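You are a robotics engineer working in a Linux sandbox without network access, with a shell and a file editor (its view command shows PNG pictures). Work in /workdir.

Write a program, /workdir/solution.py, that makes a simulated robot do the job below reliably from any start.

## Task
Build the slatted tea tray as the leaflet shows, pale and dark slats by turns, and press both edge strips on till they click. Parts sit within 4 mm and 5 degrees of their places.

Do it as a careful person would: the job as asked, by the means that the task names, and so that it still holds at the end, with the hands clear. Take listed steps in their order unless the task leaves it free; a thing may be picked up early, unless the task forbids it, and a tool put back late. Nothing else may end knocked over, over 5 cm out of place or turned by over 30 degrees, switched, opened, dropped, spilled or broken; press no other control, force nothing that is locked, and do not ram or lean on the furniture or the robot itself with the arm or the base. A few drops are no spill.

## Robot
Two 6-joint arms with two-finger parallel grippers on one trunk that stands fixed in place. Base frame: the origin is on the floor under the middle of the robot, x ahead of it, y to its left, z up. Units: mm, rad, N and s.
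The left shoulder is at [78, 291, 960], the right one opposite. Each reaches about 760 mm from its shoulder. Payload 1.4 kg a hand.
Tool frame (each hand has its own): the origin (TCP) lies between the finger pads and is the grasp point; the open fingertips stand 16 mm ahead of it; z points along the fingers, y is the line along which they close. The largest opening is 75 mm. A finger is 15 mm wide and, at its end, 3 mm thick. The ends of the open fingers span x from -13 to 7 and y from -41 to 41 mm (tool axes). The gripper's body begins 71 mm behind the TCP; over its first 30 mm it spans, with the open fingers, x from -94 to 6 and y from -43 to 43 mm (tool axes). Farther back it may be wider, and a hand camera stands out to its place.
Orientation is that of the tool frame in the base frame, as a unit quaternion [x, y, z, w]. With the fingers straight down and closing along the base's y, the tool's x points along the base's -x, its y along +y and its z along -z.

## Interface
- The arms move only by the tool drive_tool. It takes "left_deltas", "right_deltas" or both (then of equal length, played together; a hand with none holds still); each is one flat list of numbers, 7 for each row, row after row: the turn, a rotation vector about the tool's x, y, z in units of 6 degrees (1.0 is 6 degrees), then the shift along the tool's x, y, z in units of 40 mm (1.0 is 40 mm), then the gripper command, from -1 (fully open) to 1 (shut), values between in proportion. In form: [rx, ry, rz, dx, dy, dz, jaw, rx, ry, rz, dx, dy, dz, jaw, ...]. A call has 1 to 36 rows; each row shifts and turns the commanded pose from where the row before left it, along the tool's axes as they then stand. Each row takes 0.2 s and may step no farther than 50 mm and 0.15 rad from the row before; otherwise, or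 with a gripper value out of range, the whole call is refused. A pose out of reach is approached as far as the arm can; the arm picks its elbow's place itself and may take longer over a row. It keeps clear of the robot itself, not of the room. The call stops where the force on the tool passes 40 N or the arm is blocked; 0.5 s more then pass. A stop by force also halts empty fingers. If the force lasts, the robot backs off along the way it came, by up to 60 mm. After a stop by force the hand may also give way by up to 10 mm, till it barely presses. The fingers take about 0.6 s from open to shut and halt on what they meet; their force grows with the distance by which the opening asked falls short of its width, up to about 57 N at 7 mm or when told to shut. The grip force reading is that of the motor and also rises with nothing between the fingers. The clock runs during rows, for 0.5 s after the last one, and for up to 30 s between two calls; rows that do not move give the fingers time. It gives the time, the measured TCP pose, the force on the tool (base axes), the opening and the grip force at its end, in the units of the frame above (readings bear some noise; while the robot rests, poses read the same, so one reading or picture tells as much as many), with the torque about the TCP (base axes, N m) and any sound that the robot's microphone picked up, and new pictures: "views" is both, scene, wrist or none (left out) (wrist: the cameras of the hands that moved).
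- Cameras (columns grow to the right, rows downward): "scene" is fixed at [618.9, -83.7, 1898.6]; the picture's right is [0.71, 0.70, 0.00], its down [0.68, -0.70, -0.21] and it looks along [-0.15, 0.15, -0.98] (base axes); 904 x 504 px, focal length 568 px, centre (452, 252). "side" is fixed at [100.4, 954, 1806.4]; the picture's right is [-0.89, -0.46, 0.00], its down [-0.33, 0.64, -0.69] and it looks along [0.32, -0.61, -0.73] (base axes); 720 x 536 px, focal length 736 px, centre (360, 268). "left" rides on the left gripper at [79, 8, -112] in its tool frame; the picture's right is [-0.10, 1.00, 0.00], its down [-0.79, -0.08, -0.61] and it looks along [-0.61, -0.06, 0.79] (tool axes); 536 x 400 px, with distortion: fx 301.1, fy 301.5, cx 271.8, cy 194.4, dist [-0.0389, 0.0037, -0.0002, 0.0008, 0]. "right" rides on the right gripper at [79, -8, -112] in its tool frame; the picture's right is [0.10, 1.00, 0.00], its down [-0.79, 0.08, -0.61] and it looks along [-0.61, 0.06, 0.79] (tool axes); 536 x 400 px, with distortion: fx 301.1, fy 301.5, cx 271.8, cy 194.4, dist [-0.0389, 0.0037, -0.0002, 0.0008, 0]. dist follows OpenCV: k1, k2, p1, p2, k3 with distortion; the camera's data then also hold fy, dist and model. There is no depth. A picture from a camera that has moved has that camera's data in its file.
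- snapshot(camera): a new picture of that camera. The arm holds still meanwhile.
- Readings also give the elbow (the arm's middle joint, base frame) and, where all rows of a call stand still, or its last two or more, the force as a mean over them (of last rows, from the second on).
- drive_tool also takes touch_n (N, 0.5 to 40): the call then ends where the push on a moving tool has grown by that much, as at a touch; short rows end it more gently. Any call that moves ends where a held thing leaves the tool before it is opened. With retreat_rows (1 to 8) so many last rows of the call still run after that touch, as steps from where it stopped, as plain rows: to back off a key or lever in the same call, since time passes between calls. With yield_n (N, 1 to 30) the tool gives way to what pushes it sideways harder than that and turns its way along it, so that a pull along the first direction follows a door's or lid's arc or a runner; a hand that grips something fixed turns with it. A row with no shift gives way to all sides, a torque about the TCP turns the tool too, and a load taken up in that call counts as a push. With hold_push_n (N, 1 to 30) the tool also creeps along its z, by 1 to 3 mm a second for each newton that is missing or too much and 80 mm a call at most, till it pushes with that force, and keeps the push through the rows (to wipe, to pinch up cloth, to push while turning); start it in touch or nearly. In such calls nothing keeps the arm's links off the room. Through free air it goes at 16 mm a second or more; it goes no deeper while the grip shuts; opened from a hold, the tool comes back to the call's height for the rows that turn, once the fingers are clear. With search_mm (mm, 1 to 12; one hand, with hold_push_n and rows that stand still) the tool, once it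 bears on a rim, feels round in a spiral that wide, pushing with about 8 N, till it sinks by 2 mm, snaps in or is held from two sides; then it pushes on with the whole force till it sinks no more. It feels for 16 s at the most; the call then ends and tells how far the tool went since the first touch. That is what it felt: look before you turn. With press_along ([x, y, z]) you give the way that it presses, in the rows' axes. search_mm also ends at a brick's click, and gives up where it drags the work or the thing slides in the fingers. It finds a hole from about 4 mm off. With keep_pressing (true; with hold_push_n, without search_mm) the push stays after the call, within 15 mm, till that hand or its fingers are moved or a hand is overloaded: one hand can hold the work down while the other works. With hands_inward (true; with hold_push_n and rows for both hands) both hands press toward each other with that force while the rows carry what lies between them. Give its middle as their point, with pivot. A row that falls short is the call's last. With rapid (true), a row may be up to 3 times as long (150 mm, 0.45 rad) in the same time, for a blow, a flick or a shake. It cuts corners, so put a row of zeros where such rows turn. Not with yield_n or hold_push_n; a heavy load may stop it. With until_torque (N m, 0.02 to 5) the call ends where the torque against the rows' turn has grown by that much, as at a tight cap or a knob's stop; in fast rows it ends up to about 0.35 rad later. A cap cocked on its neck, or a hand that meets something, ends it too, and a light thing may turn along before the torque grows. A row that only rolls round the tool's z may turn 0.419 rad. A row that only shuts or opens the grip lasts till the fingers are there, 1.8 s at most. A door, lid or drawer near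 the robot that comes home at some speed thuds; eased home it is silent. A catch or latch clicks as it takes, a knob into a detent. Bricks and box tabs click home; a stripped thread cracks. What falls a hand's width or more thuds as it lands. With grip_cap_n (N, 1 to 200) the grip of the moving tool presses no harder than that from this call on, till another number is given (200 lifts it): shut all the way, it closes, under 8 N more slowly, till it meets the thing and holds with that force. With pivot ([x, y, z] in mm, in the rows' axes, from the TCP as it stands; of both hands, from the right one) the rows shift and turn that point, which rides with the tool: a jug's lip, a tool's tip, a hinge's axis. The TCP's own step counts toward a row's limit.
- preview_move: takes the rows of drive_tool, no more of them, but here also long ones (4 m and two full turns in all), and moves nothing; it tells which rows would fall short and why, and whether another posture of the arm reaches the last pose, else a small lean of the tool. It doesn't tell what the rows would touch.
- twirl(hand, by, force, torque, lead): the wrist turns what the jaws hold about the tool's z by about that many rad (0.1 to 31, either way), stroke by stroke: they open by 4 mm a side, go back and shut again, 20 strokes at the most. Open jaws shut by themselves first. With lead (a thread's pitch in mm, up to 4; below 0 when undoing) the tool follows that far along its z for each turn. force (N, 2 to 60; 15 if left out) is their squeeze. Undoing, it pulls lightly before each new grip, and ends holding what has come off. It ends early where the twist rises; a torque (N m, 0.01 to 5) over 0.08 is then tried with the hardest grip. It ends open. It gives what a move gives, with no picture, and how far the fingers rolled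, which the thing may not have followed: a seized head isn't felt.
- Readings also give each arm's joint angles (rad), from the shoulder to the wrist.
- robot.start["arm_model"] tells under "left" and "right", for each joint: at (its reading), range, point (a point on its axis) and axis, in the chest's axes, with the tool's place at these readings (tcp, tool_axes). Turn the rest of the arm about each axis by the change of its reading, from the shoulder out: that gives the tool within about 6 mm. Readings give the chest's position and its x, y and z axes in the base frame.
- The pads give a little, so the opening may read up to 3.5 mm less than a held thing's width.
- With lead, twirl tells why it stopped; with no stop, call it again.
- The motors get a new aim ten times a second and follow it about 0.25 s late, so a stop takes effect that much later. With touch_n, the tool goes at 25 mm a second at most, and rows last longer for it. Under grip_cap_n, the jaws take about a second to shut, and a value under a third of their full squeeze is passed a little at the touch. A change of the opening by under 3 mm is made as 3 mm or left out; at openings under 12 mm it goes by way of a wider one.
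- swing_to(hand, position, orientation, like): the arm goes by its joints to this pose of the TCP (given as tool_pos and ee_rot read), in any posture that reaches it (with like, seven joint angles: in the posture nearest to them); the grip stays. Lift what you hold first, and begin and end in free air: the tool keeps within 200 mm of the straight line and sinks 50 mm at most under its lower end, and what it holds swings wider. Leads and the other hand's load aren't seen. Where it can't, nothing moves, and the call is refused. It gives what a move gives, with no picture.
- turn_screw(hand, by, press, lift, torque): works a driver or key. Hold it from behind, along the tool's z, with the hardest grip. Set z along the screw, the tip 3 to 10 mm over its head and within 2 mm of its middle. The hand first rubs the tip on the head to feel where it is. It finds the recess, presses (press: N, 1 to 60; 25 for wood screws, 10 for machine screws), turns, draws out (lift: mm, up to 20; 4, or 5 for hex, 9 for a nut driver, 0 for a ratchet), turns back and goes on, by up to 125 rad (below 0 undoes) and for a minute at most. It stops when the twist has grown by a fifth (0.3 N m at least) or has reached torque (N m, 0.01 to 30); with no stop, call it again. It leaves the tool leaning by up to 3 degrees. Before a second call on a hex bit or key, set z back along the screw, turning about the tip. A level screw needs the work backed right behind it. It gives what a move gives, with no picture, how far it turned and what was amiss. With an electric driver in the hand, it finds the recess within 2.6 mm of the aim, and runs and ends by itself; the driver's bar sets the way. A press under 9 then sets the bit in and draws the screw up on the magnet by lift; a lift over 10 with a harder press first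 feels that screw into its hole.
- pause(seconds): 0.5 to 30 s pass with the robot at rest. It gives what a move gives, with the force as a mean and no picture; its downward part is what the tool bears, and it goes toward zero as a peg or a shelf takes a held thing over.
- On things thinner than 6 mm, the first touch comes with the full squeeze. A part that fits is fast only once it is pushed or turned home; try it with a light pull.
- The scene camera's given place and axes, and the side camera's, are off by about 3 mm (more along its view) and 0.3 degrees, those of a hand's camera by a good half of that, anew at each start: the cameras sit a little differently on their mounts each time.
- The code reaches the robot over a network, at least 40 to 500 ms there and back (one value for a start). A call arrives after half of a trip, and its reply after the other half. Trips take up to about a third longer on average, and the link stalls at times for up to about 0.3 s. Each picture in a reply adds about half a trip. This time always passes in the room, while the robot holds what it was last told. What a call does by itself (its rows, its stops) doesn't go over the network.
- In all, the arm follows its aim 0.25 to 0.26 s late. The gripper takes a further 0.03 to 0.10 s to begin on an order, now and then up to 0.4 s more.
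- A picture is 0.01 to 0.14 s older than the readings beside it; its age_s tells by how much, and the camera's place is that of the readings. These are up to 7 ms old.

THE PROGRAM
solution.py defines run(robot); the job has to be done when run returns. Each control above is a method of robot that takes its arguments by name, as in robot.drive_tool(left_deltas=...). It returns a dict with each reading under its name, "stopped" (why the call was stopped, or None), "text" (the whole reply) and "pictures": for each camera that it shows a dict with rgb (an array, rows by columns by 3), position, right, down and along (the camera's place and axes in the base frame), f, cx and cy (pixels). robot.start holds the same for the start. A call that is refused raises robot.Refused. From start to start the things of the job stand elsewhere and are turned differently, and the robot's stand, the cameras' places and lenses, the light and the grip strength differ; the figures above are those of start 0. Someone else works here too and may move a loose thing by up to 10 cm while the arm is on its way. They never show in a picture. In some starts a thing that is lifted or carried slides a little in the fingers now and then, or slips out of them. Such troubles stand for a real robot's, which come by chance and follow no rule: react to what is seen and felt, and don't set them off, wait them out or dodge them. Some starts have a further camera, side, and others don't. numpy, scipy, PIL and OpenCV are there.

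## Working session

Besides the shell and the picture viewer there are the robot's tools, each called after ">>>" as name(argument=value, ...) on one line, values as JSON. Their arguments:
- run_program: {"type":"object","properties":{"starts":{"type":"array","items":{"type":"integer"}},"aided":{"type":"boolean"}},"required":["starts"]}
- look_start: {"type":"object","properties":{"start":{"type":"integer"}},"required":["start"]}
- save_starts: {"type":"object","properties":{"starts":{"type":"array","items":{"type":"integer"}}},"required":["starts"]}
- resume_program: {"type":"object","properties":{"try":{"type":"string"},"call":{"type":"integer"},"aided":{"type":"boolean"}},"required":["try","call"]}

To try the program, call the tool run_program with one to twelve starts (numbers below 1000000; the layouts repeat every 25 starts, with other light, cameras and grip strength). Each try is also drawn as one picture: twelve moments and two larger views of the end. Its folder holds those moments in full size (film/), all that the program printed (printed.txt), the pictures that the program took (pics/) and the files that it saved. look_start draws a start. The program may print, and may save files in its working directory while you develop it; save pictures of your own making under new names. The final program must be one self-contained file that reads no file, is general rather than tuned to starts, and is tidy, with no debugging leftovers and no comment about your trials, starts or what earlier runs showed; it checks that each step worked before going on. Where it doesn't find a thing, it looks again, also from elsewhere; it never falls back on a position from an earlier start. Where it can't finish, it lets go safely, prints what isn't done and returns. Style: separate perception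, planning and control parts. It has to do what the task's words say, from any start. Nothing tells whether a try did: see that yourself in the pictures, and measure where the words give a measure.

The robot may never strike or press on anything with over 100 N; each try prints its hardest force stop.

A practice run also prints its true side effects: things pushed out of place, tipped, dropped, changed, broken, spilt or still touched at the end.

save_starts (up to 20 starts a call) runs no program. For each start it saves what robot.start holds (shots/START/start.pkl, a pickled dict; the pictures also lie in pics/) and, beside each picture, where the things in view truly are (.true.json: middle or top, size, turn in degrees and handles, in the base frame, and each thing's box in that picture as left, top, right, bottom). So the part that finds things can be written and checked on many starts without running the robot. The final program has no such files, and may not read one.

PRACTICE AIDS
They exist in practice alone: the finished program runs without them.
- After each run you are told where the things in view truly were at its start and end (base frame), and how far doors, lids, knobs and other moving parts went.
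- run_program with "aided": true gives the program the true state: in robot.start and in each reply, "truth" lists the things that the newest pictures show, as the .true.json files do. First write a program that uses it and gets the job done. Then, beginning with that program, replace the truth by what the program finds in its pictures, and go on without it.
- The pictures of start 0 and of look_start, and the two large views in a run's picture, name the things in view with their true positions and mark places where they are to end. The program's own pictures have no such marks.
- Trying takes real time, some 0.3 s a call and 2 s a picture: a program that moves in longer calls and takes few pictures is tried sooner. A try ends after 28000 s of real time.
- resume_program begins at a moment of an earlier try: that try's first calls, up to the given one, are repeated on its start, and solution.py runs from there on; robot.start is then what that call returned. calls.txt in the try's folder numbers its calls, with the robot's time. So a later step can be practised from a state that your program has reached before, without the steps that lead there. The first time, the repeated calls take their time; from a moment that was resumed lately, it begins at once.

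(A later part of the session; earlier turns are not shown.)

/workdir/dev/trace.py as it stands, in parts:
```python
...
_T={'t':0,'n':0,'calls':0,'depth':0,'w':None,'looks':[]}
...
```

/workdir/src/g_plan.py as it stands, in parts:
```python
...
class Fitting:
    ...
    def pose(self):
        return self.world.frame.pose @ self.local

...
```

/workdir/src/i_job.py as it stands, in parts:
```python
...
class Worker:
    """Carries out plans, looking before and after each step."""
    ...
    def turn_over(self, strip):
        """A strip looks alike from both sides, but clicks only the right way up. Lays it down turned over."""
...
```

View /workdir/runs/049_start133/film.png

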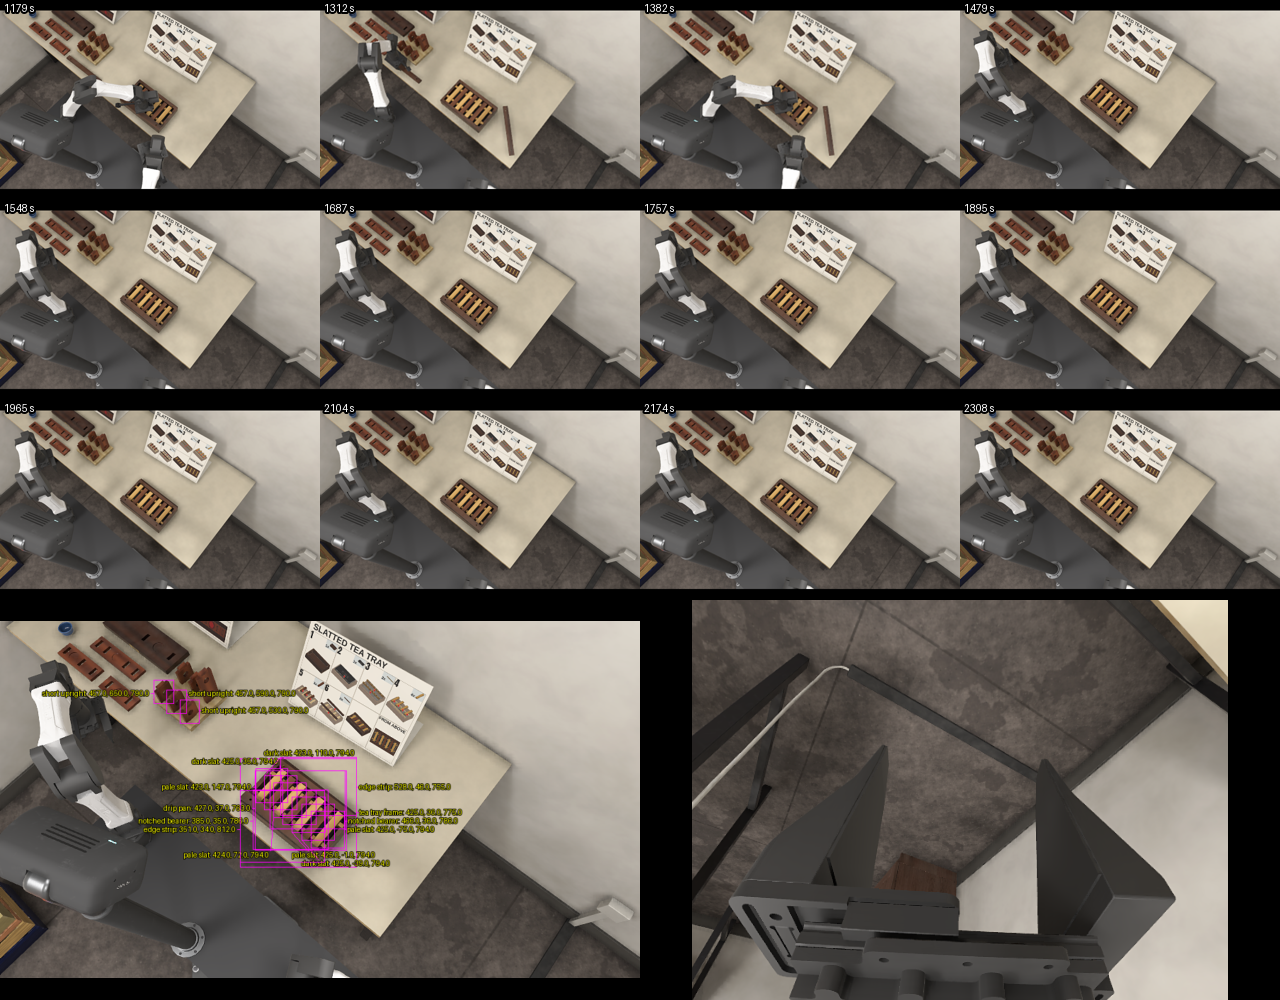

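```bash
cd /workdir; cat > /tmp/x.py <<'E'

_ps=Worker.press_strip
def _press(self,part):
    if part.pose[0,3]>self.world.frame.pose[0,3] and not _T.get('forced'):
        _T['forced']=1; return self.turn_over(part)
    return _ps(self,part)
Worker.press_strip=_press
E
dev/b /tmp/x.py; cat dev/summ.py
```

```text
2588 lines
import sys,glob,re
for run in sys.argv[1:]:
  for d in sorted(glob.glob('/workdir/runs/%s*'%run)):
    print('==',d.split('/')[-1]); cur=None
    def flush():
        if cur: print('L%d %s | %ds c%d in%d w%d lk%s%s %s'%(cur['l'],cur['h'],cur['t1']-cur['t'],cur['c'],cur['i'],cur['w'],cur['k0'],'-%d'%cur['k'] if cur['k'] else '',cur['x']))
    n=0
    for l in open(d+'/trace.txt'):
        if not l.strip(): continue
        n+=1; m=re.match(r' *([\d.]+) #(\d+) ( *)(.*)',l)
        if not m: continue
        t,body=float(m[1]),re.sub(r' +',' ',m[4]).replace('[ ','[').replace(' ]',']')
        if len(m[3])<=1 and re.match('carry_out|pull_frame|hook|press_strip|recover|survey|look_round',body):
            flush(); body=re.sub(r'\.\d\b','',body).replace('carry_out ','').replace(' 740|','|'); body=re.sub(r' open\d+| c\d.*|edge |drip ','',body)
            cur=dict(h=body,t=t,t1=t,c=0,i=0,w=0,k=0,k0='',x='',l=n); continue
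        if not cur: continue
        cur['t1']=t
        if body.startswith('.'):
            cur['c']+=1
            if 'HEARD' in body: cur['x']+=' '+body.split('HEARD ')[1].upper()
        elif body.startswith('_work_in'): cur['i']+=1
        elif body.startswith('follow'): cur['w']+=1
        elif body.startswith('HIGH'): cur['x']+=' HIGH'
        elif body.startswith('SLID'): cur['x']+=' '+re.sub(r'\.\d','',body)
        elif body.startswith('LOOK'):
            cur['k']=int(body.split()[1]); cur['k0']=cur['k0'] or cur['k']
            if 'FAILED' in body: cur['x']+=' FAILED%d'%cur['k']
            s=re.search(r'seat\[[^\]]*\]',body)
            if s and 'seat' not in cur['x']:
                v=[abs(float(x)) for x in s[0][5:-1].split()]
                if max(v)>2: cur['x']+=' '+s[0]
        elif body.startswith('MISHAP'): cur['x']+=' !'+body[7:60]
    flush()
```

>>> run_program(starts=[148,133,2,14])

```text
start 148: the program ran to its end; ended at 2080 s after 1088 calls; force stops 0; side effects: none; picture: runs/050_start148/film.png
truly, at the start (base frame, mm): tea tray frame middle [568.0, 89.0, 775.0], turned -98.0 degrees; drip pan middle [576.0, 436.0, 751.0], turned 2.0 degrees; notched bearer middle [565.0, 330.0, 750.0], turned -179.0 degrees; notched bearer middle [548.0, 289.0, 750.0], turned 0.0 degrees; pale slat middle [349.0, -174.0, 746.0], turned -104.0 degrees; dark slat middle [558.0, -205.0, 746.0], turned -86.0 degrees; pale slat middle [410.0, -203.0, 746.0], turned -91.0 degrees; dark slat middle [607.0, -177.0, 746.0], turned -91.0 degrees; pale slat middle [464.0, -180.0, 746.0], turned -88.0 degrees; dark slat middle [725.0, -179.0, 746.0], turned -28.0 degrees; pale slat middle [507.0, -180.0, 746.0], turned -91.0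 degrees; edge strip middle [349.0, 167.0, 746.0], turned -92.0 degrees; edge strip middle [408.0, 111.0, 746.0], turned -89.0 degrees
truly, at the end (base frame, mm): tea tray frame middle [436.0, 61.0, 775.0], turned -90.0 degrees; drip pan middle [436.0, 62.0, 763.0], turned -90.0 degrees; notched bearer middle [396.0, 62.0, 786.0], turned 90.0 degrees; notched bearer middle [477.0, 61.0, 786.0], turned -90.0 degrees; pale slat middle [435.0, 24.0, 794.0], turned 179.0 degrees; dark slat middle [436.0, 62.0, 794.0], turned 0.0 degrees; pale slat middle [437.0, -50.0, 794.0], turned 179.0 degrees; dark slat middle [435.0, -12.0, 794.0], turned 0.0 degrees; pale slat middle [436.0, 98.0, 794.0], turned 179.0 degrees; dark slat middle [436.0, 135.0, 794.0], turned -1.0 degrees; pale slat middle [437.0, 172.0, 794.0], turned 179.0 degrees; edge strip middle [512.0, 61.0, 807.0], turned -90.0 degrees; edge strip middle [360.0, 62.0, 807.0], turned -90.0 degrees; short upright middle [457.0, 580.0, 790.0], turned -90.0 degrees; short upright middle [457.0, 640.0, 790.0], turned -90.0 degrees; short upright middle [457.0, 700.0, 790.0], turned -90.0 degrees
Setback: the frame is not where it was
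Setback: the bearer has shifted in the fingers
Setback: left arm: stopped in row 1 (left hand): the arm was blocked (hand on something outside); the commanded pose is now the measured one
Setback: left arm: stopped in row 3 (left hand): the arm was blocked (hand on something outside); the commanded pose is now the measured one
Setback: left arm: out of reach
Setback: left arm: stopped in row 3 (left hand): the arm was blocked (hand on something outside); the commanded pose is now the measured one
Setback: left arm: stopped in row 3 (left hand): the arm was blocked (hand on something outside); the commanded pose is now the measured one
Setback: left arm: stopped in row 3 (left hand): the arm was blocked (hand on something outside); the commanded pose is now the measured one
Setback: left arm: stopped in row 3 (left hand): the arm was blocked (hand on something outside); the commanded pose is now the measured one
Setback: left arm: stopped in row 3 (left hand): the arm was blocked (hand on something outside); the commanded pose is now the measured one
Setback: left arm: stopped in row 3 (left hand): the arm was blocked (hand on something outside); the commanded pose is now the measured one
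Setback: left arm: stopped in row 3 (left hand): the arm was blocked (hand on something outside); the commanded pose is now the measured one
Setback: left arm: stopped in row 3 (left hand): the arm was blocked (hand on something outside); the commanded pose is now the measured one
Not done: edge strip not clicked home
END cpu 164 wall 2203 12 seated 1 clicked

start 133: the program ran to its end; ended at 1342 s after 703 calls; force stops 0; side effects: none; picture: runs/050_start133/film.png
truly, at the start (base frame, mm): tea tray frame middle [564.0, 32.0, 775.0], turned -102.0 degrees; drip pan middle [549.0, 410.0, 751.0], turned -2.0 degrees; notched bearer middle [465.0, 301.0, 750.0], turned -6.0 degrees; notched bearer middle [484.0, 233.0, 750.0], turned -2.0 degrees; pale slat middle [337.0, -197.0, 746.0], turned -91.0 degrees; dark slat middle [563.0, -244.0, 746.0], turned -89.0 degrees; pale slat middle [404.0, -196.0, 746.0], turned -95.0 degrees; dark slat middle [611.0, -239.0, 746.0], turned -88.0 degrees; pale slat middle [455.0, -242.0, 746.0], turned -92.0 degrees; dark slat middle [712.0, -255.0, 746.0], turned 13.0 degrees; pale slat middle [502.0, -221.0, 746.0], turned -91.0 degrees; edge strip middle [360.0, 44.0, 746.0], turned -90.0 degrees; edge strip middle [411.0, 45.0, 746.0], turned -90.0 degrees
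truly, at the end (base frame, mm): tea tray frame middle [427.0, 32.0, 775.0], turned -90.0 degrees; drip pan middle [428.0, 31.0, 763.0], turned -90.0 degrees; notched bearer middle [387.0, 31.0, 786.0], turned -90.0 degrees; notched bearer middle [467.0, 32.0, 786.0], turned -90.0 degrees; pale slat middle [427.0, -5.0, 794.0], turned -179.0 degrees; dark slat middle [426.0, 31.0, 794.0], turned 0.0 degrees; pale slat middle [426.0, -79.0, 794.0], turned -179.0 degrees; dark slat middle [426.0, -42.0, 794.0], turned 1.0 degrees; pale slat middle [426.0, 142.0, 794.0], turned -179.0 degrees; dark slat middle [425.0, 105.0, 794.0], turned 0.0 degrees; pale slat middle [428.0, 68.0, 794.0], turned -179.0 degrees; edge strip middle [351.0, 31.0, 807.0], turned -90.0 degrees; edge strip middle [503.0, 32.0, 807.0], turned -90.0 degrees; short upright middle [457.0, 530.0, 790.0], turned -90.0 degrees; short upright middle [457.0, 590.0, 790.0], turned -90.0 degrees; short upright middle [457.0, 650.0, 790.0], turned -90.0 degrees
Setback: the fingers did not get down round the edge strip
The tray is built.
END cpu 119 wall 1325 12 seated 2 clicked

start 2: the program ran to its end; ended at 1706 s after 1068 calls; force stops 0; side effects: none; picture: runs/050_start2/film.png
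truly, at the start (base frame, mm): tea tray frame middle [573.0, 84.0, 775.0], turned -91.0 degrees; drip pan middle [450.0, 453.0, 751.0], turned -3.0 degrees; notched bearer middle [480.0, 325.0, 750.0], turned 2.0 degrees; notched bearer middle [516.0, 283.0, 750.0], turned -1.0 degrees; pale slat middle [349.0, -180.0, 746.0], turned -77.0 degrees; dark slat middle [551.0, -177.0, 746.0], turned -92.0 degrees; pale slat middle [407.0, -188.0, 746.0], turned -89.0 degrees; dark slat middle [601.0, -172.0, 746.0], turned -97.0 degrees; pale slat middle [458.0, -255.0, 746.0], turned 83.0 degrees; dark slat middle [759.0, -190.0, 746.0], turned 59.0 degrees; pale slat middle [507.0, -180.0, 746.0], turned -91.0 degrees; edge strip middle [333.0, 128.0, 746.0], turned 91.0 degrees; edge strip middle [430.0, 57.0, 746.0], turned -95.0 degrees
truly, at the end (base frame, mm): tea tray frame middle [434.0, 77.0, 775.0], turned -90.0 degrees; drip pan middle [432.0, 78.0, 763.0], turned -90.0 degrees; notched bearer middle [474.0, 76.0, 786.0], turned -90.0 degrees; notched bearer middle [393.0, 76.0, 786.0], turned -90.0 degrees; pale slat middle [434.0, 39.0, 794.0], turned 0.0 degrees; dark slat middle [433.0, 2.0, 794.0], turned -180.0 degrees; pale slat middle [433.0, -35.0, 794.0], turned 180.0 degrees; dark slat middle [434.0, 76.0, 794.0], turned -180.0 degrees; pale slat middle [434.0, 113.0, 794.0], turned 0.0 degrees; dark slat middle [432.0, 150.0, 794.0], turned 0.0 degrees; pale slat middle [434.0, 187.0, 794.0], turned -180.0 degrees; edge strip middle [358.0, 77.0, 807.0], turned 90.0 degrees; edge strip middle [510.0, 77.0, 807.0], turned -90.0 degrees; short upright middle [457.0, 580.0, 790.0], turned -90.0 degrees; short upright middle [457.0, 640.0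, 790.0], turned -90.0 degrees; short upright middle [457.0, 700.0, 790.0], turned -90.0 degrees
Setback: left arm: the edge strip slipped out
Setback: left arm: stopped in row 3 (left hand): the arm was blocked (hand on something outside); the commanded pose is now the measured one
Setback: left arm: stopped in row 3 (left hand): the arm was blocked (hand on something outside); the commanded pose is now the measured one
Setback: left arm: stopped in row 3 (left hand): the arm was blocked (hand on something outside); the commanded pose is now the measured one
Setback: left arm: stopped in row 3 (left hand): the arm was blocked (hand on something outside); the commanded pose is now the measured one
Setback: left arm: stopped in row 3 (left hand): the arm was blocked (hand on something outside); the commanded pose is now the measured one
Setback: left arm: stopped in row 3 (left hand): the arm was blocked (hand on something outside); the commanded pose is now the measured one
Setback: left arm: stopped in row 3 (left hand): the arm was blocked (hand on something outside); the commanded pose is now the measured one
Setback: left arm: stopped in row 3 (left hand): the arm was blocked (hand on something outside); the commanded pose is now the measured one
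Setback: left arm: stopped in row 3 (left hand): the arm was blocked (hand on something outside); the commanded pose is now the measured one
Setback: left arm: stopped in row 3 (left hand): the arm was blocked (hand on something outside); the commanded pose is now the measured one
Setback: left arm: stopped in row 3 (left hand): the arm was blocked (hand on something outside); the commanded pose is now the measured one
Setback: left arm: stopped in row 3 (left hand): the arm was blocked (hand on something outside); the commanded pose is now the measured one
Not done: edge strip not clicked home
END cpu 165 wall 1833 12 seated 1 clicked

start 14: the program ran to its end; ended at 1259 s after 706 calls; force stops 0; side effects: none; picture: runs/050_start14/film.png
truly, at the start (base frame, mm): tea tray frame middle [582.0, 18.0, 775.0], turned 96.0 degrees; drip pan middle [542.0, 400.0, 751.0], turned 4.0 degrees; notched bearer middle [500.0, 285.0, 750.0], turned 5.0 degrees; notched bearer middle [476.0, 222.0, 750.0], turned 7.0 degrees; pale slat middle [353.0, -239.0, 746.0], turned -98.0 degrees; dark slat middle [566.0, -251.0, 746.0], turned -91.0 degrees; pale slat middle [415.0, -258.0, 746.0], turned -92.0 degrees; dark slat middle [617.0, -261.0, 746.0], turned -95.0 degrees; pale slat middle [462.0, -231.0, 746.0], turned -89.0 degrees; dark slat middle [774.0, -185.0, 746.0], turned -173.0 degrees; pale slat middle [522.0, -240.0, 746.0], turned -91.0 degrees; edge strip middle [359.0, 34.0, 746.0], turned -90.0 degrees; edge strip middle [408.0, 28.0, 746.0], turned -90.0 degrees; short upright middle [457.0, 530.0, 790.0], turned -90.0 degrees; short upright middle [457.0, 590.0, 790.0], turned -90.0 degrees; short upright middle [457.0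, 650.0, 790.0], turned -90.0 degrees
truly, at the end (base frame, mm): tea tray frame middle [433.0, 12.0, 775.0], turned 91.0 degrees; drip pan middle [435.0, 11.0, 763.0], turned -89.0 degrees; notched bearer middle [393.0, 11.0, 786.0], turned -89.0 degrees; notched bearer middle [473.0, 13.0, 786.0], turned -89.0 degrees; pale slat middle [433.0, -98.0, 794.0], turned -179.0 degrees; dark slat middle [433.0, -61.0, 794.0], turned 1.0 degrees; pale slat middle [431.0, 124.0, 794.0], turned -179.0 degrees; dark slat middle [432.0, 13.0, 794.0], turned -179.0 degrees; pale slat middle [435.0, -24.0, 794.0], turned 1.0 degrees; dark slat middle [431.0, 86.0, 794.0], turned -179.0 degrees; pale slat middle [434.0, 49.0, 794.0], turned 1.0 degrees; edge strip middle [509.0, 13.0, 807.0], turned -89.0 degrees; edge strip middle [357.0, 11.0, 807.0], turned -89.0 degrees; short upright middle [457.0, 530.0, 790.0], turned -90.0 degrees; short upright middle [457.0, 590.0, 790.0], turned -90.0 degrees; short upright middle [457.0, 650.0, 790.0], turned -90.0 degrees
Setback: the edge strip is not where it was
Setback: the bearer is not where it was
Setback: the fingers did not get down round the edge strip
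The tray is built.
END cpu 125 wall 1275 12 seated 2 clicked
```

```bash
cd /workdir; for s in 148 133 2 14; do echo == $s; n=$(grep -n "turn_over" runs/050_start$s/trace.txt | head -1 | cut -d: -f1); sed -n "$n,$((n+34))p" runs/050_start$s/trace.txt | cut -c1-170 | grep -v "SURVEY" | head -$([ $s = 14 ] && echo 16 || ([ $s = 133 ] && echo 16 || echo 12)); done; grep -n -B6 -A3 "MISHAP left arm: stopped" runs/050_start2/trace.txt | head -40 | cut -c1-400
```

```text
== 148
1309.6 #680  turn_over edge strip(505.1 60.8 802.3|-90.0)
1314.4 #681   . l [506.2  62.6 846.9] e [ 1.4 -0.6  3.1] [ 0.2 -0.4  0.3] F [-3.9  1.7 -1. ] o48.2 
1314.4 #683   LOOK 118 ok l[-0.5 -0.3 -0.2][-0.  -0.1  0. ] M92 fr72 ed50 be45 be68 pa43
1317.4 #684   . l [506.   62.1 844.7] e [ 1.2 -1.2  4.2] [-0.  -0.2  0. ] F [-4.1  1.  -0.8] o48.2 
1317.4 #686   LOOK 119 ok l[0.2 0.1 0.1][-0. -0. -0.] M93 fr71 ed53 be47 be58 pa52
1320.2 #687   . l [507.2  61.9 841.2] e [ 2.  -2.4  4.2] [-0.1 -0.3  0.1] F [-0.4 -0.4  0.1] o48.2 
1321.4 #688   . l [505.6  63.  837.9] e [ 2.  -3.1  1.9] [ 0.  -0.   0.1] F [-3.5  1.3  0. ] o48.2 
1322.7 #689   . l [503.8  65.7 836.5] e [ 0.7 -1.4 -1.1] [0.2 0.4 0.1] F [12.5 -6.   0.6] o48.2 
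1323.7 #690   . l [505.1  64.7 838.4] e [ 0.6 -1.6 -2.1] [0.  0.2 0.2] F [ 6.4 -3.   0.7] o48.2 
1325.5 #691   . l [505.9  63.9 826.3] e [ 1.  -3.2  1.9] [-0.1 -0.2  0. ] F [ 3.1 -0.4  2.8] o48.2 
1326.5 #692   . l [505.5  64.7 826.9] e [ 1.6 -1.7  4. ] [-0.2 -0.2  0.2] F [ 0.1 -0.5  0.4] o48.2 
1327.7 #693   . l [505.2  64.5 824.8] e [ 1.2 -2.1  4.2] [-0.3 -0.3  0.3] F [ 5.5 -2.8  0.6] o48.2 
== 133
1152.8 #598  turn_over edge strip(510.4 26.7 802.4|-89.5)
1157.9 #599   . l [506.7  51.3 839.7] e [-3.2  2.3 -3.6] [ 0.1  0.3 -0. ] F [ 4.2 -1.6  0. ] o48.0 
1157.9 #601   LOOK 103 ok l[-0.4 -0.3 -0.1][-0.  0.  0.] M90 fr72 ed52 be72 da67 da65
1160.9 #602   . l [506.7  51.3 838.3] e [-3.5  1.9 -1.7] [ 0.1  0.1 -0.1] F [ 2.9 -1.9  0.1] o48.0 
1160.9 #604   LOOK 104 ok l[-0.1 -0.2  0.1][-0. -0.  0.] M88 fr72 ed40 be69 da68 da68
1163.8 #605   . l [508.7  50.2 842.8] e [-3.   1.5  1. ] [ 0.  -0.1 -0. ] F [-3.3  1.5 -0.6] o48.0 
1164.9 #606   . l [509.6  49.9 841.3] e [-3.4  1.5  1.4] [-0.  -0.3 -0. ] F [-11.8   6.   -0.4] o48.0 
1166.6 #607   . l [512.2  48.6 828. ] e [-0.8  0.6  4.2] [-0.3 -0.5 -0. ] F [ 0.6 -0.6  0.3] o48.0 
1167.7 #608   . l [510.3  51.5 823.1] e [-1.3  2.5  2.5] [-0.2 -0.2 -0. ] F [ 0.4 -0.3  0.4] o48.0 
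1168.7 #609   . l [510.6  51.1 823. ] e [-1.1  2.9  1.7] [-0.1 -0.1  0.2] F [ 2.4 -1.4  0.2] o48.0 
1170.2 #610   . l [511.5  49.9 817.4] e [-0.5  1.4  6.7] [-0.4 -0.4  0. ] F [ 3.5 -1.1  2.2] o48.0 
1171.3 #611   . l [511.7  50.4 817.3] e [-0.2  2.   3.9] [-0.2 -0.4  0. ] F [-8.   3.8  1.2] o48.0 
1173.0 #612   . l [509.   50.7 817.5] e [-3.   2.1  4.2] [-0.3  0.3  0.3] F [ 0.2 -0.9  2.9] o29.2 
1175.9 #613   . l [509.   50.6 828.7] e [-1.3  1.5 -9.2] [ 0.   0.1 -0.1] F [ 8.6 -3.9 -1. ] o29.2 
1175.9 #615   tool left [ 0.  -0.1  0. ]
1175.9 #615   LOOK 105 ok l[0.3 0.  0.1][-0. -0.  0.] grip[ 0.2 -0.2  0.1][ 0.  -0.2 -0.2] fr77 ed54 ed90 be71 da72 da72 da72
== 2
 968.5 #619  turn_over edge strip(510.1 77.3 802.4|-89.8)
 972.0 #620   . l [511.   80.1 847. ] e [1.  0.  3.3] [-0.1 -0.1  0.2] F [-4.5  2.8 -0.9] o48.0 
 972.0 #622   LOOK 113 ok l[-0.4 -0.1 -0.2][-0.  -0.1  0. ] M91 fr75 ed57 be67 pa55 pa70 da71 da71
 974.1 #623   . l [511.3  79.9 845.8] e [ 1.  -0.7  5.1] [-0.1 -0.2  0.2] F [-0.4  0.5  0.8] o48.0 
 974.1 #625   LOOK 114 ok l[-0.2  0.   0.1][-0. -0.  0.] M91 fr73 ed52 be61 be72 pa68 pa69 da68 da68
 976.1 #626   . l [510.3  80.8 839.9] e [0.2 0.1 3.6] [-0.  -0.   0.2] F [-12.4   6.1  -1.1] o48.0 
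 977.5 #627   . l [511.   79.9 826.1] e [ 0.6 -1.4  5.9] [-0.2 -0.2  0.1] F [ 8.7 -3.4  0.2] o48.0 
 978.3 #628   . l [509.8  81.1 822.1] e [ 0.3 -0.3  3.6] [-0.2 -0.2  0.2] F [ 7.7 -2.6  0.9] o48.0 
 979.2 #629   . l [509.4  81.  822.1] e [-0.5 -0.3  1.8] [-0.2  0.   0.2] F [-4.   1.7 -0.5] o48.0 
 980.4 #630   . l [511.   80.7 817.7] e [ 1.2 -0.3  6.9] [-0.3 -0.5  0.4] F [ 0.6 -0.1  2.1] o48.0 
 981.2 #631   . l [510.2  80.9 817.7] e [ 0.4 -0.1  4.1] [-0.3 -0.3  0.3] F [-6.9  3.1 -0.9] o48.0 
 982.6 #632   . l [511.8  80.8 817.8] e [2.2 0.2 4.1] [-0.2 -0.4  0.3] F [-2.4  1.5 -0.4] o29.2 
== 14
1084.9 #604  turn_over edge strip(506.3 15.2 802.9|-89.5)
1094.8 #605   . l [177.5 520.6 991.3] e [0.3 0.2 1.4] [ 0.2  0.2 -0.2] F [-0.8 -1.5 -0.6] o38.2  room6/5 q [-56.6   2.5   0.   99.1  79.2  90.    4.3]
1098.2 #606   . r [508.6 -30.9 842.2] e [ 1.1 -0.7 -1.4] [ 0.2  0.3 -0.5] F [-2.9 -2.1 -1.1] o47.4 
1098.2 #607   LOOK 105 ok r[-0.6 -0.4  0.2][ 0.   0.1 -0. ] M90 fr74 ed58 be68 be66 da43
1100.2 #608   . r [507.3 -28.7 839.7] e [ 0.6  0.2 -1.4] [-0.   0.4 -0.5] F [1.8 1.1 1.2] o47.4 
1100.2 #610   LOOK 106 ok r[-0.   0.3  0.1][ 0.  0. -0.] M91 fr73 ed57 be68 be71 da47
1102.4 #611   . r [504.2 -30.5 834. ] e [-1.3 -0.5 -7.5] [-0.1  1.  -0.3] F [7.3 3.6 0.1] o47.4 
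1103.4 #612   . r [506.6 -28.8 841.6] e [-0.9 -0.  -5. ] [ 0.1  0.9 -0.2] F [11.6  5.4  0.4] o47.4 
1105.0 #613   . r [509.1 -27.7 830.6] e [ 1.4  1.  -0.3] [ 0.3  0.3 -0.1] F [1.1 0.  0.7] o47.4 
1105.9 #614   . r [507.2 -28.6 825.5] e [ 1.3  1.3 -1.1] [0.2 0.2 0.1] F [4. 2. 0.] o47.4 
1107.4 #615   . r [507.6 -28.6 816. ] e [1.7 1.3 4.9] [ 0.3 -0.   0. ] F [3.  2.  3.7] o47.4 
1108.3 #616   . r [507.6 -28.5 816. ] e [1.7 1.4 4. ] [ 0.3 -0.   0. ] F [3.8 2.  3.5] o47.4 
1109.9 #617   . r [506.6 -29.  816.1] e [0.8 0.8 4.1] [0.2 0.2 0.1] F [-0.7 -0.4  3. ] o29.2 
1112.6 #618   . r [505.  -29.7 826.7] e [-0.7  0.5 -9.8] [-0.1  0.9 -0.1] F [6.6 2.3 0. ] o29.2 
1112.6 #619   tool right [0.  0.1 0. ]
1112.6 #619   LOOK 107 ok r[-0.1 -0.1  0.6][0. 0. 0.] grip[-0.6 -0.2 -0.2][-0.1 -0.4 -0.5] fr69 ed56 ed97 be72 pa68 da38
734-1198.4 #745   . l [510.1  79.9 825.9] e [ 5.8 -3.8 76.7] [-1.4 -2.6 -0.2] F [-3.6  2.  24.8] o0.0 
735-1199.6 #746   . l [510.5  79.9 825.8] e [ 6.9 -3.9 82.6] [-1.4 -2.8 -0. ] F [-4.6  1.8 26.4] o0.0 
736-1200.8 #747   . l [510.3  79.7 825.6] e [ 8.1 -4.6 88.4] [-1.6 -2.9 -0.2] F [-4.6  2.5 27.9] o0.0 
737-1202.1 #748   . l [510.2  79.9 825.1] e [ 8.3 -5.  93.8] [-1.6 -3.  -0.2] F [-6.   2.3 30.5] o0.0 
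738-1203.3 #749   . l [509.   80.  820.7] e [ 7.3 -5.4 95.2] [-1.4 -2.6 -0.2] F [-10.5   6.1  30.1] o0.0 
739-1205.0 #750    TEXT t: 1205.0 | left_tool_pos: [510.6, 82.4, 828.9] | left_joint angles: [0.442, 0.974, 0.0, 0.979, 0.958, 1.56, 0.047] | left joints allow a turn about the tool's z of: [2.094, -2.094] | stops so far: 1 | stopped in row 3 (left hand): the arm was blocked (hand on something outside); the commanded pose is now the measured one
740:1205.0 #750    MISHAP left arm: stopped in row 3 (left hand): the arm was blocked (hand on something outside); the commanded pose is now the measured one
741-1205.0 #750  recover
742-1205.8 #751   . l [509.3  79.7 829.2] e [ 0.2 -0.1  0.1] [-0.1 -0.1 -0. ] F [ 0.9 -0.5  2.9] o0.0 
743-1206.6 #752   . l [508.2  80.3 834.2] e [-1.4  0.2 -9.3] [ 0.3  0.4 -0.1] F [-7.8  3.3 -1.7] o0.0 
--
767-1249.9 #775   . l [509.7  79.9 825.8] e [ 7.2 -0.7 70.6] [-0.9 -2.7  0.3] F [-2.9  2.  25.4] o0.0 
768-1251.1 #776   . l [509.6  79.9 825.5] e [ 8.  -1.3 76.3] [-1.1 -2.9  0.3] F [-6.2  2.9 27.5] o0.0 
769-1252.3 #777   . l [509.6  79.8 825.3] e [ 8.4 -1.8 82.1] [-1.1 -2.9  0.3] F [-6.4  3.6 29.6] o0.0 
770-1253.5 #778   . l [508.9  80.3 822.4] e [ 8.5 -1.8 85.2] [-1.  -2.8  0.3] F [-8.   3.8 29.4] o0.0 
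771-1254.8 #779   . l [508.6  80.4 820.4] e [ 7.6 -0.7 89. ] [-0.9 -2.5  0.3] F [-10.6   5.7  31.7] o0.0 
772-1256.0 #780    TEXT t: 1256.0 | left_tool_pos: [509.7, 81.5, 828.7] | left_joint angles: [0.447, 0.963, 0.0, 1.0, 0.941, 1.566, 0.052] | left joints allow a turn about the tool's z of: [2.094, -1.92] | stops so far: 2 | stopped in row 3 (left hand): the arm was blocked (hand on something outside); the commanded pose is now the measured one
773:1256.0 #780    MISHAP left arm: stopped in row 3 (left hand): the arm was blocked (hand on something outside); the commanded pose is now the measured one
774-1256.0 #780  recover
775-1256.8 #781   . l [509.1  80.3 829.1] e [ 0.2 -0.1  0.1] [0. 0. 0.] F [ 1.7 -0.5  2.5] o0.0 
776-1257.6 #782   . l [507.5  81.1 832.7] e [ -1.7   0.7 -10.7] [ 0.2  0.4 -0. ] F [-3.2  2.1 -0.9] o0.0 
--
799-1293.9 #804   . l [509.2  80.  825.9] e [ 6.5 -2.3 70.6] [-1.1 -2.6  0.1] F [-5.1  3.7 24.9] o0.0 
800-1295.1 #805   . l [509.2  80.  825.7] e [ 6.9 -2.8 76.4] [-1.1 -2.8  0.1] F [-6.9  3.4 26.9] o0.0 
801-1296.3 #806   . l [509.2  80.1 825.4] e [ 7.6 -3.1 82.1] [-1.1 -2.9 -0. ] F [-4.9  2.8 29.2] o0.0 
802-1297.6 #807   . l [508.1  80.5 822.4] e [ 7.4 -2.7 85.1] [-1.1 -2.6  0. ] F [-9.2  5.7 29.6] o0.0 
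803-1298.8 #808   . l [508.1  80.6 820.6] e [ 5.9 -2.1 89.1] [-0.9 -2.3  0.1] F [-11.3   6.2  30.9] o0.0 
804-1300.2 #809    TEXT t: 1300.2 | left_tool_pos: [508.6, 81.3, 828.8] | left_joint angles: [0.447, 0.963, 0.0, 1.0, 0.944, 1.566, 0.054] | left joints allow a turn about the tool's z of: [2.094, -1.92] | stops so far: 3 | stopped in row 3 (left hand): the arm was blocked (hand on something outside); the commanded pose is now the measured one
805:1300.2 #809    MISHAP left arm: stopped in row 3 (left hand): the arm was blocked (hand on something outside); the commanded pose is now the measured one
806-1300.2 #809  recover
807-1301.0 #810   . l [508.   80.5 829.2] e [ 0.2 -0.1  0.1] [-0.1 -0.1 -0. ] F [ 1.8 -1.   3.5] o0.0 
808-1301.8 #811   . l [506.3  81.9 832.5] e [ -1.5   2.  -11. ] [0.3 0.6 0.2] F [-11.9   5.2  -0.7] o0.0 
--
830-1336.8 #832   . l [509.   79.9 826.3] e [ 6.3 -3.1 67.6] [-1.1 -2.7  0.2] F [-5.3  1.9 22.7] o0.0 
831-1338.0 #833   . l [508.8  79.8 826.1] e [ 6.8 -3.5 73.4] [-1.3 -2.9  0.2] F [-4.9  3.2 26. ] o0.0 
832-1339.3 #834   . l [508.9  80.2 825.6] e [ 7.7 -3.  78.9] [-1.3 -2.9  0.3] F [-11.3   5.9  27. ] o0.0 
833-1340.5 #835   . l [509.   80.  825.1] e [ 8.  -4.1 84.4] [-1.2 -2.9  0.1] F [-7.9  2.8 29.9] o0.0 
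834-1341.7 #836   . l [508.   80.3 821.6] e [ 8.1 -4.  86.8] [-1.1 -2.7  0.2] F [-5.4  3.7 31.1] o0.0 
835-1343.3 #837    TEXT t: 1343.3 | left_tool_pos: [508.9, 81.3, 828.7] | left_joint angles: [0.447, 0.965, 0.0, 0.997, 0.946, 1.567, 0.054] | left joints allow a turn about the tool's z of: [2.094, -1.92] | stops so far: 4 | stopped in row 3 (left hand): the arm was blocked (hand on something outside); the commanded pose is now the measured one
836:1343.3 #837    MISHAP left arm: stopped in row 3 (left hand): the arm was blocked (hand on something outside); the commanded pose is now the measured one
```

```bash
cd /workdir; cat > /tmp/an3.py <<'E'
import glob,re,numpy as np
R=[]
for f in sorted(glob.glob('runs/0[345]*/trace.txt')):
    for l in open(f):
        if 'HEARD snap' in l and ' o0.0' in l:
            m=re.search(r'\. (.) \[([^\]]*)\] e \[([^\]]*)\] \[[^\]]*\] F \[([^\]]*)\]',l)
            if m:
                p,e,F=[np.array(m[i].split(),float) for i in (2,3,4)]
                if e[2]>8: R.append((p[0],e[2],F[2],f))
A=np.array([r[:3] for r in R]); print(len(A))
for sel in (A[:,0]<430,A[:,0]>=430):
    print(sel.sum(),'lag',np.percentile(A[sel,1],[0,10,50,90,99,100]),'F',np.percentile(A[sel,2],[0,10,50,90,99,100]))
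print(sorted(R,key=lambda r:-r[1])[:5])
E
python3 /tmp/an3.py; sed -n '/def press_strip/,/def turn_over/p' src/i_job.py; grep -n -B14 -A3 "MISHAP the fingers did not get" runs/050_start133/trace.txt runs/050_start14/trace.txt | cut -c18-200
```

```text
92
47 lag [32.1   33.58  41.7   54.72  61.524 61.8  ] F [18.4   19.56  21.2   22.64  23.778 24.1  ]
45 lag [62.5   68.04  75.1   82.68  91.496 92.2  ] F [20.4   21.7   23.6   25.76  26.456 26.5  ]
[(np.float64(592.2), np.float64(92.2), np.float64(20.5), 'runs/031_start47/trace.txt'), (np.float64(512.9), np.float64(90.6), np.float64(25.8), 'runs/033_start39/trace.txt'), (np.float64(504.9), np.float64(85.6), np.float64(25.3), 'runs/033_start26/trace.txt'), (np.float64(498.6), np.float64(83.9), np.float64(26.5), 'runs/044_start139/trace.txt'), (np.float64(505.8), np.float64(83.2), np.float64(24.3), 'runs/050_start14/trace.txt')]
    def press_strip(self, part):
        """Presses on the middle of the strip, harder and harder, till it clicks home."""
        spot = np.array([0, 0, STRIP.size[2]])
        push = plan_press(self.world, transform(part.pose, spot))
        if push is None:
            raise Mishap("no hand reaches the edge strip")
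        hand, arm = push.hand, self.arms[push.hand]
        arm.set_opening(0)
        self.approach(hand, push.tool)
        self.look_for(self.world.frame, hand)
        outward = unit((part.pose - self.world.frame.pose)[:3, 3] * (1, 1, 0))
        tool = fingertips_at(transform(part.pose, spot) + 3 * outward, push.tool[:3, :3])
        arm.slide(shifted(tool, 8 * UP))
        arm.settle(shifted(tool, 8 * UP), 2.0, 1.5 * DEG)
        # The soft arm pushes outward as well as down, so the command is drawn in as it sinks.
        way = -UP - 0.13 * unit(np.r_[tool[:2, 3] - hand.kinematics.base, 0])
        arm.heard = ""
        arm.slide(shifted(tool, 18 * way), pace=4)
        touched, drift = hand.pose, np.zeros(3)
        for depth in range(24, 140, 6):
            if arm.heard_click() or arm.force[2] > 32 or np.linalg.norm(drift) > 6:
                break
            arm.slide(shifted(tool, depth * way - 2 * drift), pace=4)
            drift = (hand.pose - touched)[:3, 3] * (1, 1, 0)
        part.vain_presses += arm.force[2] > 30
        arm.slide(shifted(tool, 18 * UP), pace=10)
        part.clicked = arm.heard_click()
        arm.rise()
        if not part.clicked:
            raise Mishap("the edge strip did not click")

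    def turn_over(self, strip):
/trace.txt-604-1193.4 #624    . l [541.4 261.8 838.1] e [-4.1  2.8 -6. ] [0.3 0.6 0. ] F [-0.5  0.  -1. ] o40.0 
/trace.txt-605-1193.4 #626    LOOK 107 ok l[ 0.5 -0.   0.5][-0. -0. -0.] M99 fr78 ed57 ed99*
/trace.txt-606-1202.0 #627   . r [ 180.1 -520.2  988.5] e [ 2.9  0.1 -1.5] [ 0.1 -0.2  0.4] F [-1.   1.3 -1.2] o75.2 
/trace.txt-607-1205.1 #628   . l [519.2 268.6 846.5] e [-1.3  4.1  2.5] [-0.2 -0.6  0.1] F [-3.3  1.5  0.2] o48.0 
/trace.txt-608-1205.1 #630   LOOK 108 ok l[0.6 1.5 1.2][-0.1 -0.  -0.1] M97 fr77 ed54 be72 pa70 da51
/trace.txt-609-1209.3 #631   . l [540.9 265.2 780.5] e [-1.   3.7  2.3] [-0.2 -0.2  0.4] F [-5.1  1.5  0.7] o48.0 
/trace.txt-610-1209.3 #633   LOOK 109 ok l[ 0.8  0.1 -0.9][-0.1  0.2 -0. ] M96 fr66
/trace.txt-611-1211.8 #634   . l [540.9 263.6 778.9] e [-1.3  4.4  2.6] [-0.  -0.5  0.5] F [-7.2  2.   0.1] o48.0 
/trace.txt-612-1212.8 #635   . l [541.5 262.4 776.4] e [-1.6  4.6  1. ] [ 0.2 -0.3  0.4] F [-6.1  2.3  0.1] o48.0 
/trace.txt-613-1214.5 #636   . l [542.9 262.1 774.6] e [-0.3  4.3 15.3] [ 0.1 -0.6  0.4] F [-3.5  1.2  4.9] o48.0 
/trace.txt-614-1216.0 #637   . l [543.4 261.9 774.3] e [ 0.7  4.3 25.4] [ 0.2 -0.9  0.2] F [ 8.7 -0.7  8.5] o48.0 
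/trace.txt-615-1217.5 #638   . l [543.3 261.8 773.5] e [ 1.5  4.2 34.5] [ 0.2 -1.1 -0. ] F [ 0.9  0.1 11.2] o48.0 
/trace.txt-616-1219.0 #639   . l [543.3 261.8 773.9] e [ 1.5  4.2 25.6] [ 0.2 -1.1 -0. ] F [0.9 0.4 7.1] o48.0 
/trace.txt-617-1220.1 #640   . l [542.3 262.1 775.3] e [0.6 4.5 5.4] [ 0.2 -0.8 -0. ] F [ 7.  -1.9  1.1] o48.0 
/trace.txt:618:1220.1 #640   MISHAP the fingers did not get down round the edge strip
/trace.txt-619-1220.1 #640  recover
/trace.txt-620-1221.2 #641   . l [541.3 263.2 775.7] e [-1.   1.8  0.4] [ 0.1 -0.3  0.2] F [ 5.9 -1.8 -0.8] o48.0 
/trace.txt-621-1223.3 #642   . l [526.5 266.1 839.7] e [-2.6  2.4 -4.1] [ 0.   0.3 -0.1] F [11.1 -2.3 -0.8] o48.0  room3/6 q [ 11.9  61.9   0.   46.7  79.  102.4 -56.8]

trace.txt-625-1125.7 #625    . r [ 482.1 -264.3  837.3] e [-0.6  1.5 -6. ] [0.  0.6 0. ] F [-6.5 -0.1 -0.3] o40.1 
trace.txt-626-1125.7 #627    LOOK 109 ok r[-0.1 -0.4  0.2][-0.  -0.1  0.2] M100 fr84 ed39
trace.txt-627-1130.0 #628   . r [ 489.8 -249.   842.5] e [ 1.3  0.9 -2.1] [ 0.2  0.1 -0. ] F [-5.6 -1.4 -0.5] o48.3  room7/7 q [ 15.3  59.2   0.   50.8  78.1 100.7 -44.5]
trace.txt-628-1130.0 #629   LOOK 110 ok r[-1.  -0.8  0.8][ 0.1 -0.2  0. ] M100 fr79 ed43 be66 pa72
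trace.txt-629-1133.1 #630   . r [ 496.3 -247.6  776.4] e [ 0.4  0.1 -2.1] [0.2 0.2 0.1] F [-2.3 -1.1  0.1] o48.3 
trace.txt-630-1133.1 #631   LOOK 111 ok r[-1.   0.4  1. ][0.  0.1 0. ] M100 fr100
trace.txt-631-1134.6 #632   . r [ 496.7 -247.   775.5] e [ 1.5  0.5 -3.9] [0.4 0.2 0. ] F [ 2.9  1.2 -0.2] o48.3 
trace.txt-632-1135.5 #633   . r [ 494.8 -248.3  774. ] e [ 0.1  0.  -7.4] [0.1 0.7 0.1] F [ 4.2  0.5 -1.2] o48.3 
trace.txt-633-1136.6 #634   . r [ 495.7 -248.1  777.2] e [ 0.3 -0.2 -6.7] [0.  0.7 0.1] F [13.3  3.4 -2.8] o48.3 
trace.txt-634-1138.1 #635   . r [ 499.2 -246.8  770.9] e [3.5 1.2 2.7] [ 0.3 -0.3  0.1] F [-0.7 -0.2  2.7] o48.3 
trace.txt-635-1139.0 #636   . r [ 499.2 -246.9  770.7] e [6.2 1.8 9.7] [ 0.5 -0.9  0. ] F [1.6 0.3 4. ] o48.1 
trace.txt-636-1139.9 #637   . r [ 499.8 -246.4  769.7] e [ 9.2  3.3 15.8] [ 0.7 -1.7  0.2] F [7.9 1.6 8.7] o48.1 
trace.txt-637-1140.8 #638   . r [ 499.9 -246.3  768.7] e [ 9.4  3.  20.6] [ 0.9 -1.6  0.1] F [4.6 1.  8.6] o48.3 
trace.txt-638-1141.8 #639   . r [ 498.5 -246.4  769.9] e [8.2 2.8 5.7] [ 1.  -1.5  0.1] F [ 0.2 -0.4  2.6] o48.1 
trace.txt:639:1141.8 #639   MISHAP the fingers did not get down round the edge strip
trace.txt-640-1141.8 #639  recover
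trace.txt-641-1142.7 #640   . l [177.  521.6 992.9] e [-0.4  1.1  1.8] [0.1 0.1 0.2] F [1.8 1.7 0.9] o38.2  room5/5 q [-56.8   2.7   0.   98.5  79.7  90.    4.3]
trace.txt-642-1143.6 #641   . l [177.1 522.2 994.7] e [0.2 0.6 1.8] [-0. -0.  0.] F [2.  0.3 1.4] o38.2  room5/4 q [-56.8   2.9   0.   98.   80.1  90.    4.3]
```

```bash
cd /workdir; python3 - <<'E'
import cv2,glob
a=cv2.imread('runs/048_start133/ho22_side.jpg'); print(a.shape)
c=cv2.resize(a[60:340,380:700],None,fx=3,fy=3,interpolation=cv2.INTER_CUBIC)
b=cv2.imread('runs/050_start14/look111.jpg'); b=cv2.resize(b,(int(b.shape[1]*840/b.shape[0]/2),420))
d=cv2.imread('runs/050_start133/look109.jpg'); d=cv2.resize(d,(b.shape[1],420))
import numpy as np
cv2.imwrite('/tmp/m.jpg',np.hstack([c,np.vstack([b,d])]))
E
grep -n "SURVEY" runs/050_start14/trace.txt | tail -1 | cut -c1-250;  grep -n "SURVEY" runs/050_start133/trace.txt | tail -1 | cut -c1-250
```

```text
(536, 720, 3)
647:1153.2 #646    SURVEY frame(429.8 13.8 740.3|-89.6) seated seated edge strip(506.3 -229.7 740.0|59.6) seated seated seated seated seated seated seated seated seated
626:1232.6 #647    SURVEY frame(433.3 24.5 740.3|90.9) seated seated edge strip(547.4 240.7 740.0|-74.6) seated seated seated seated seated seated seated seated seated
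```

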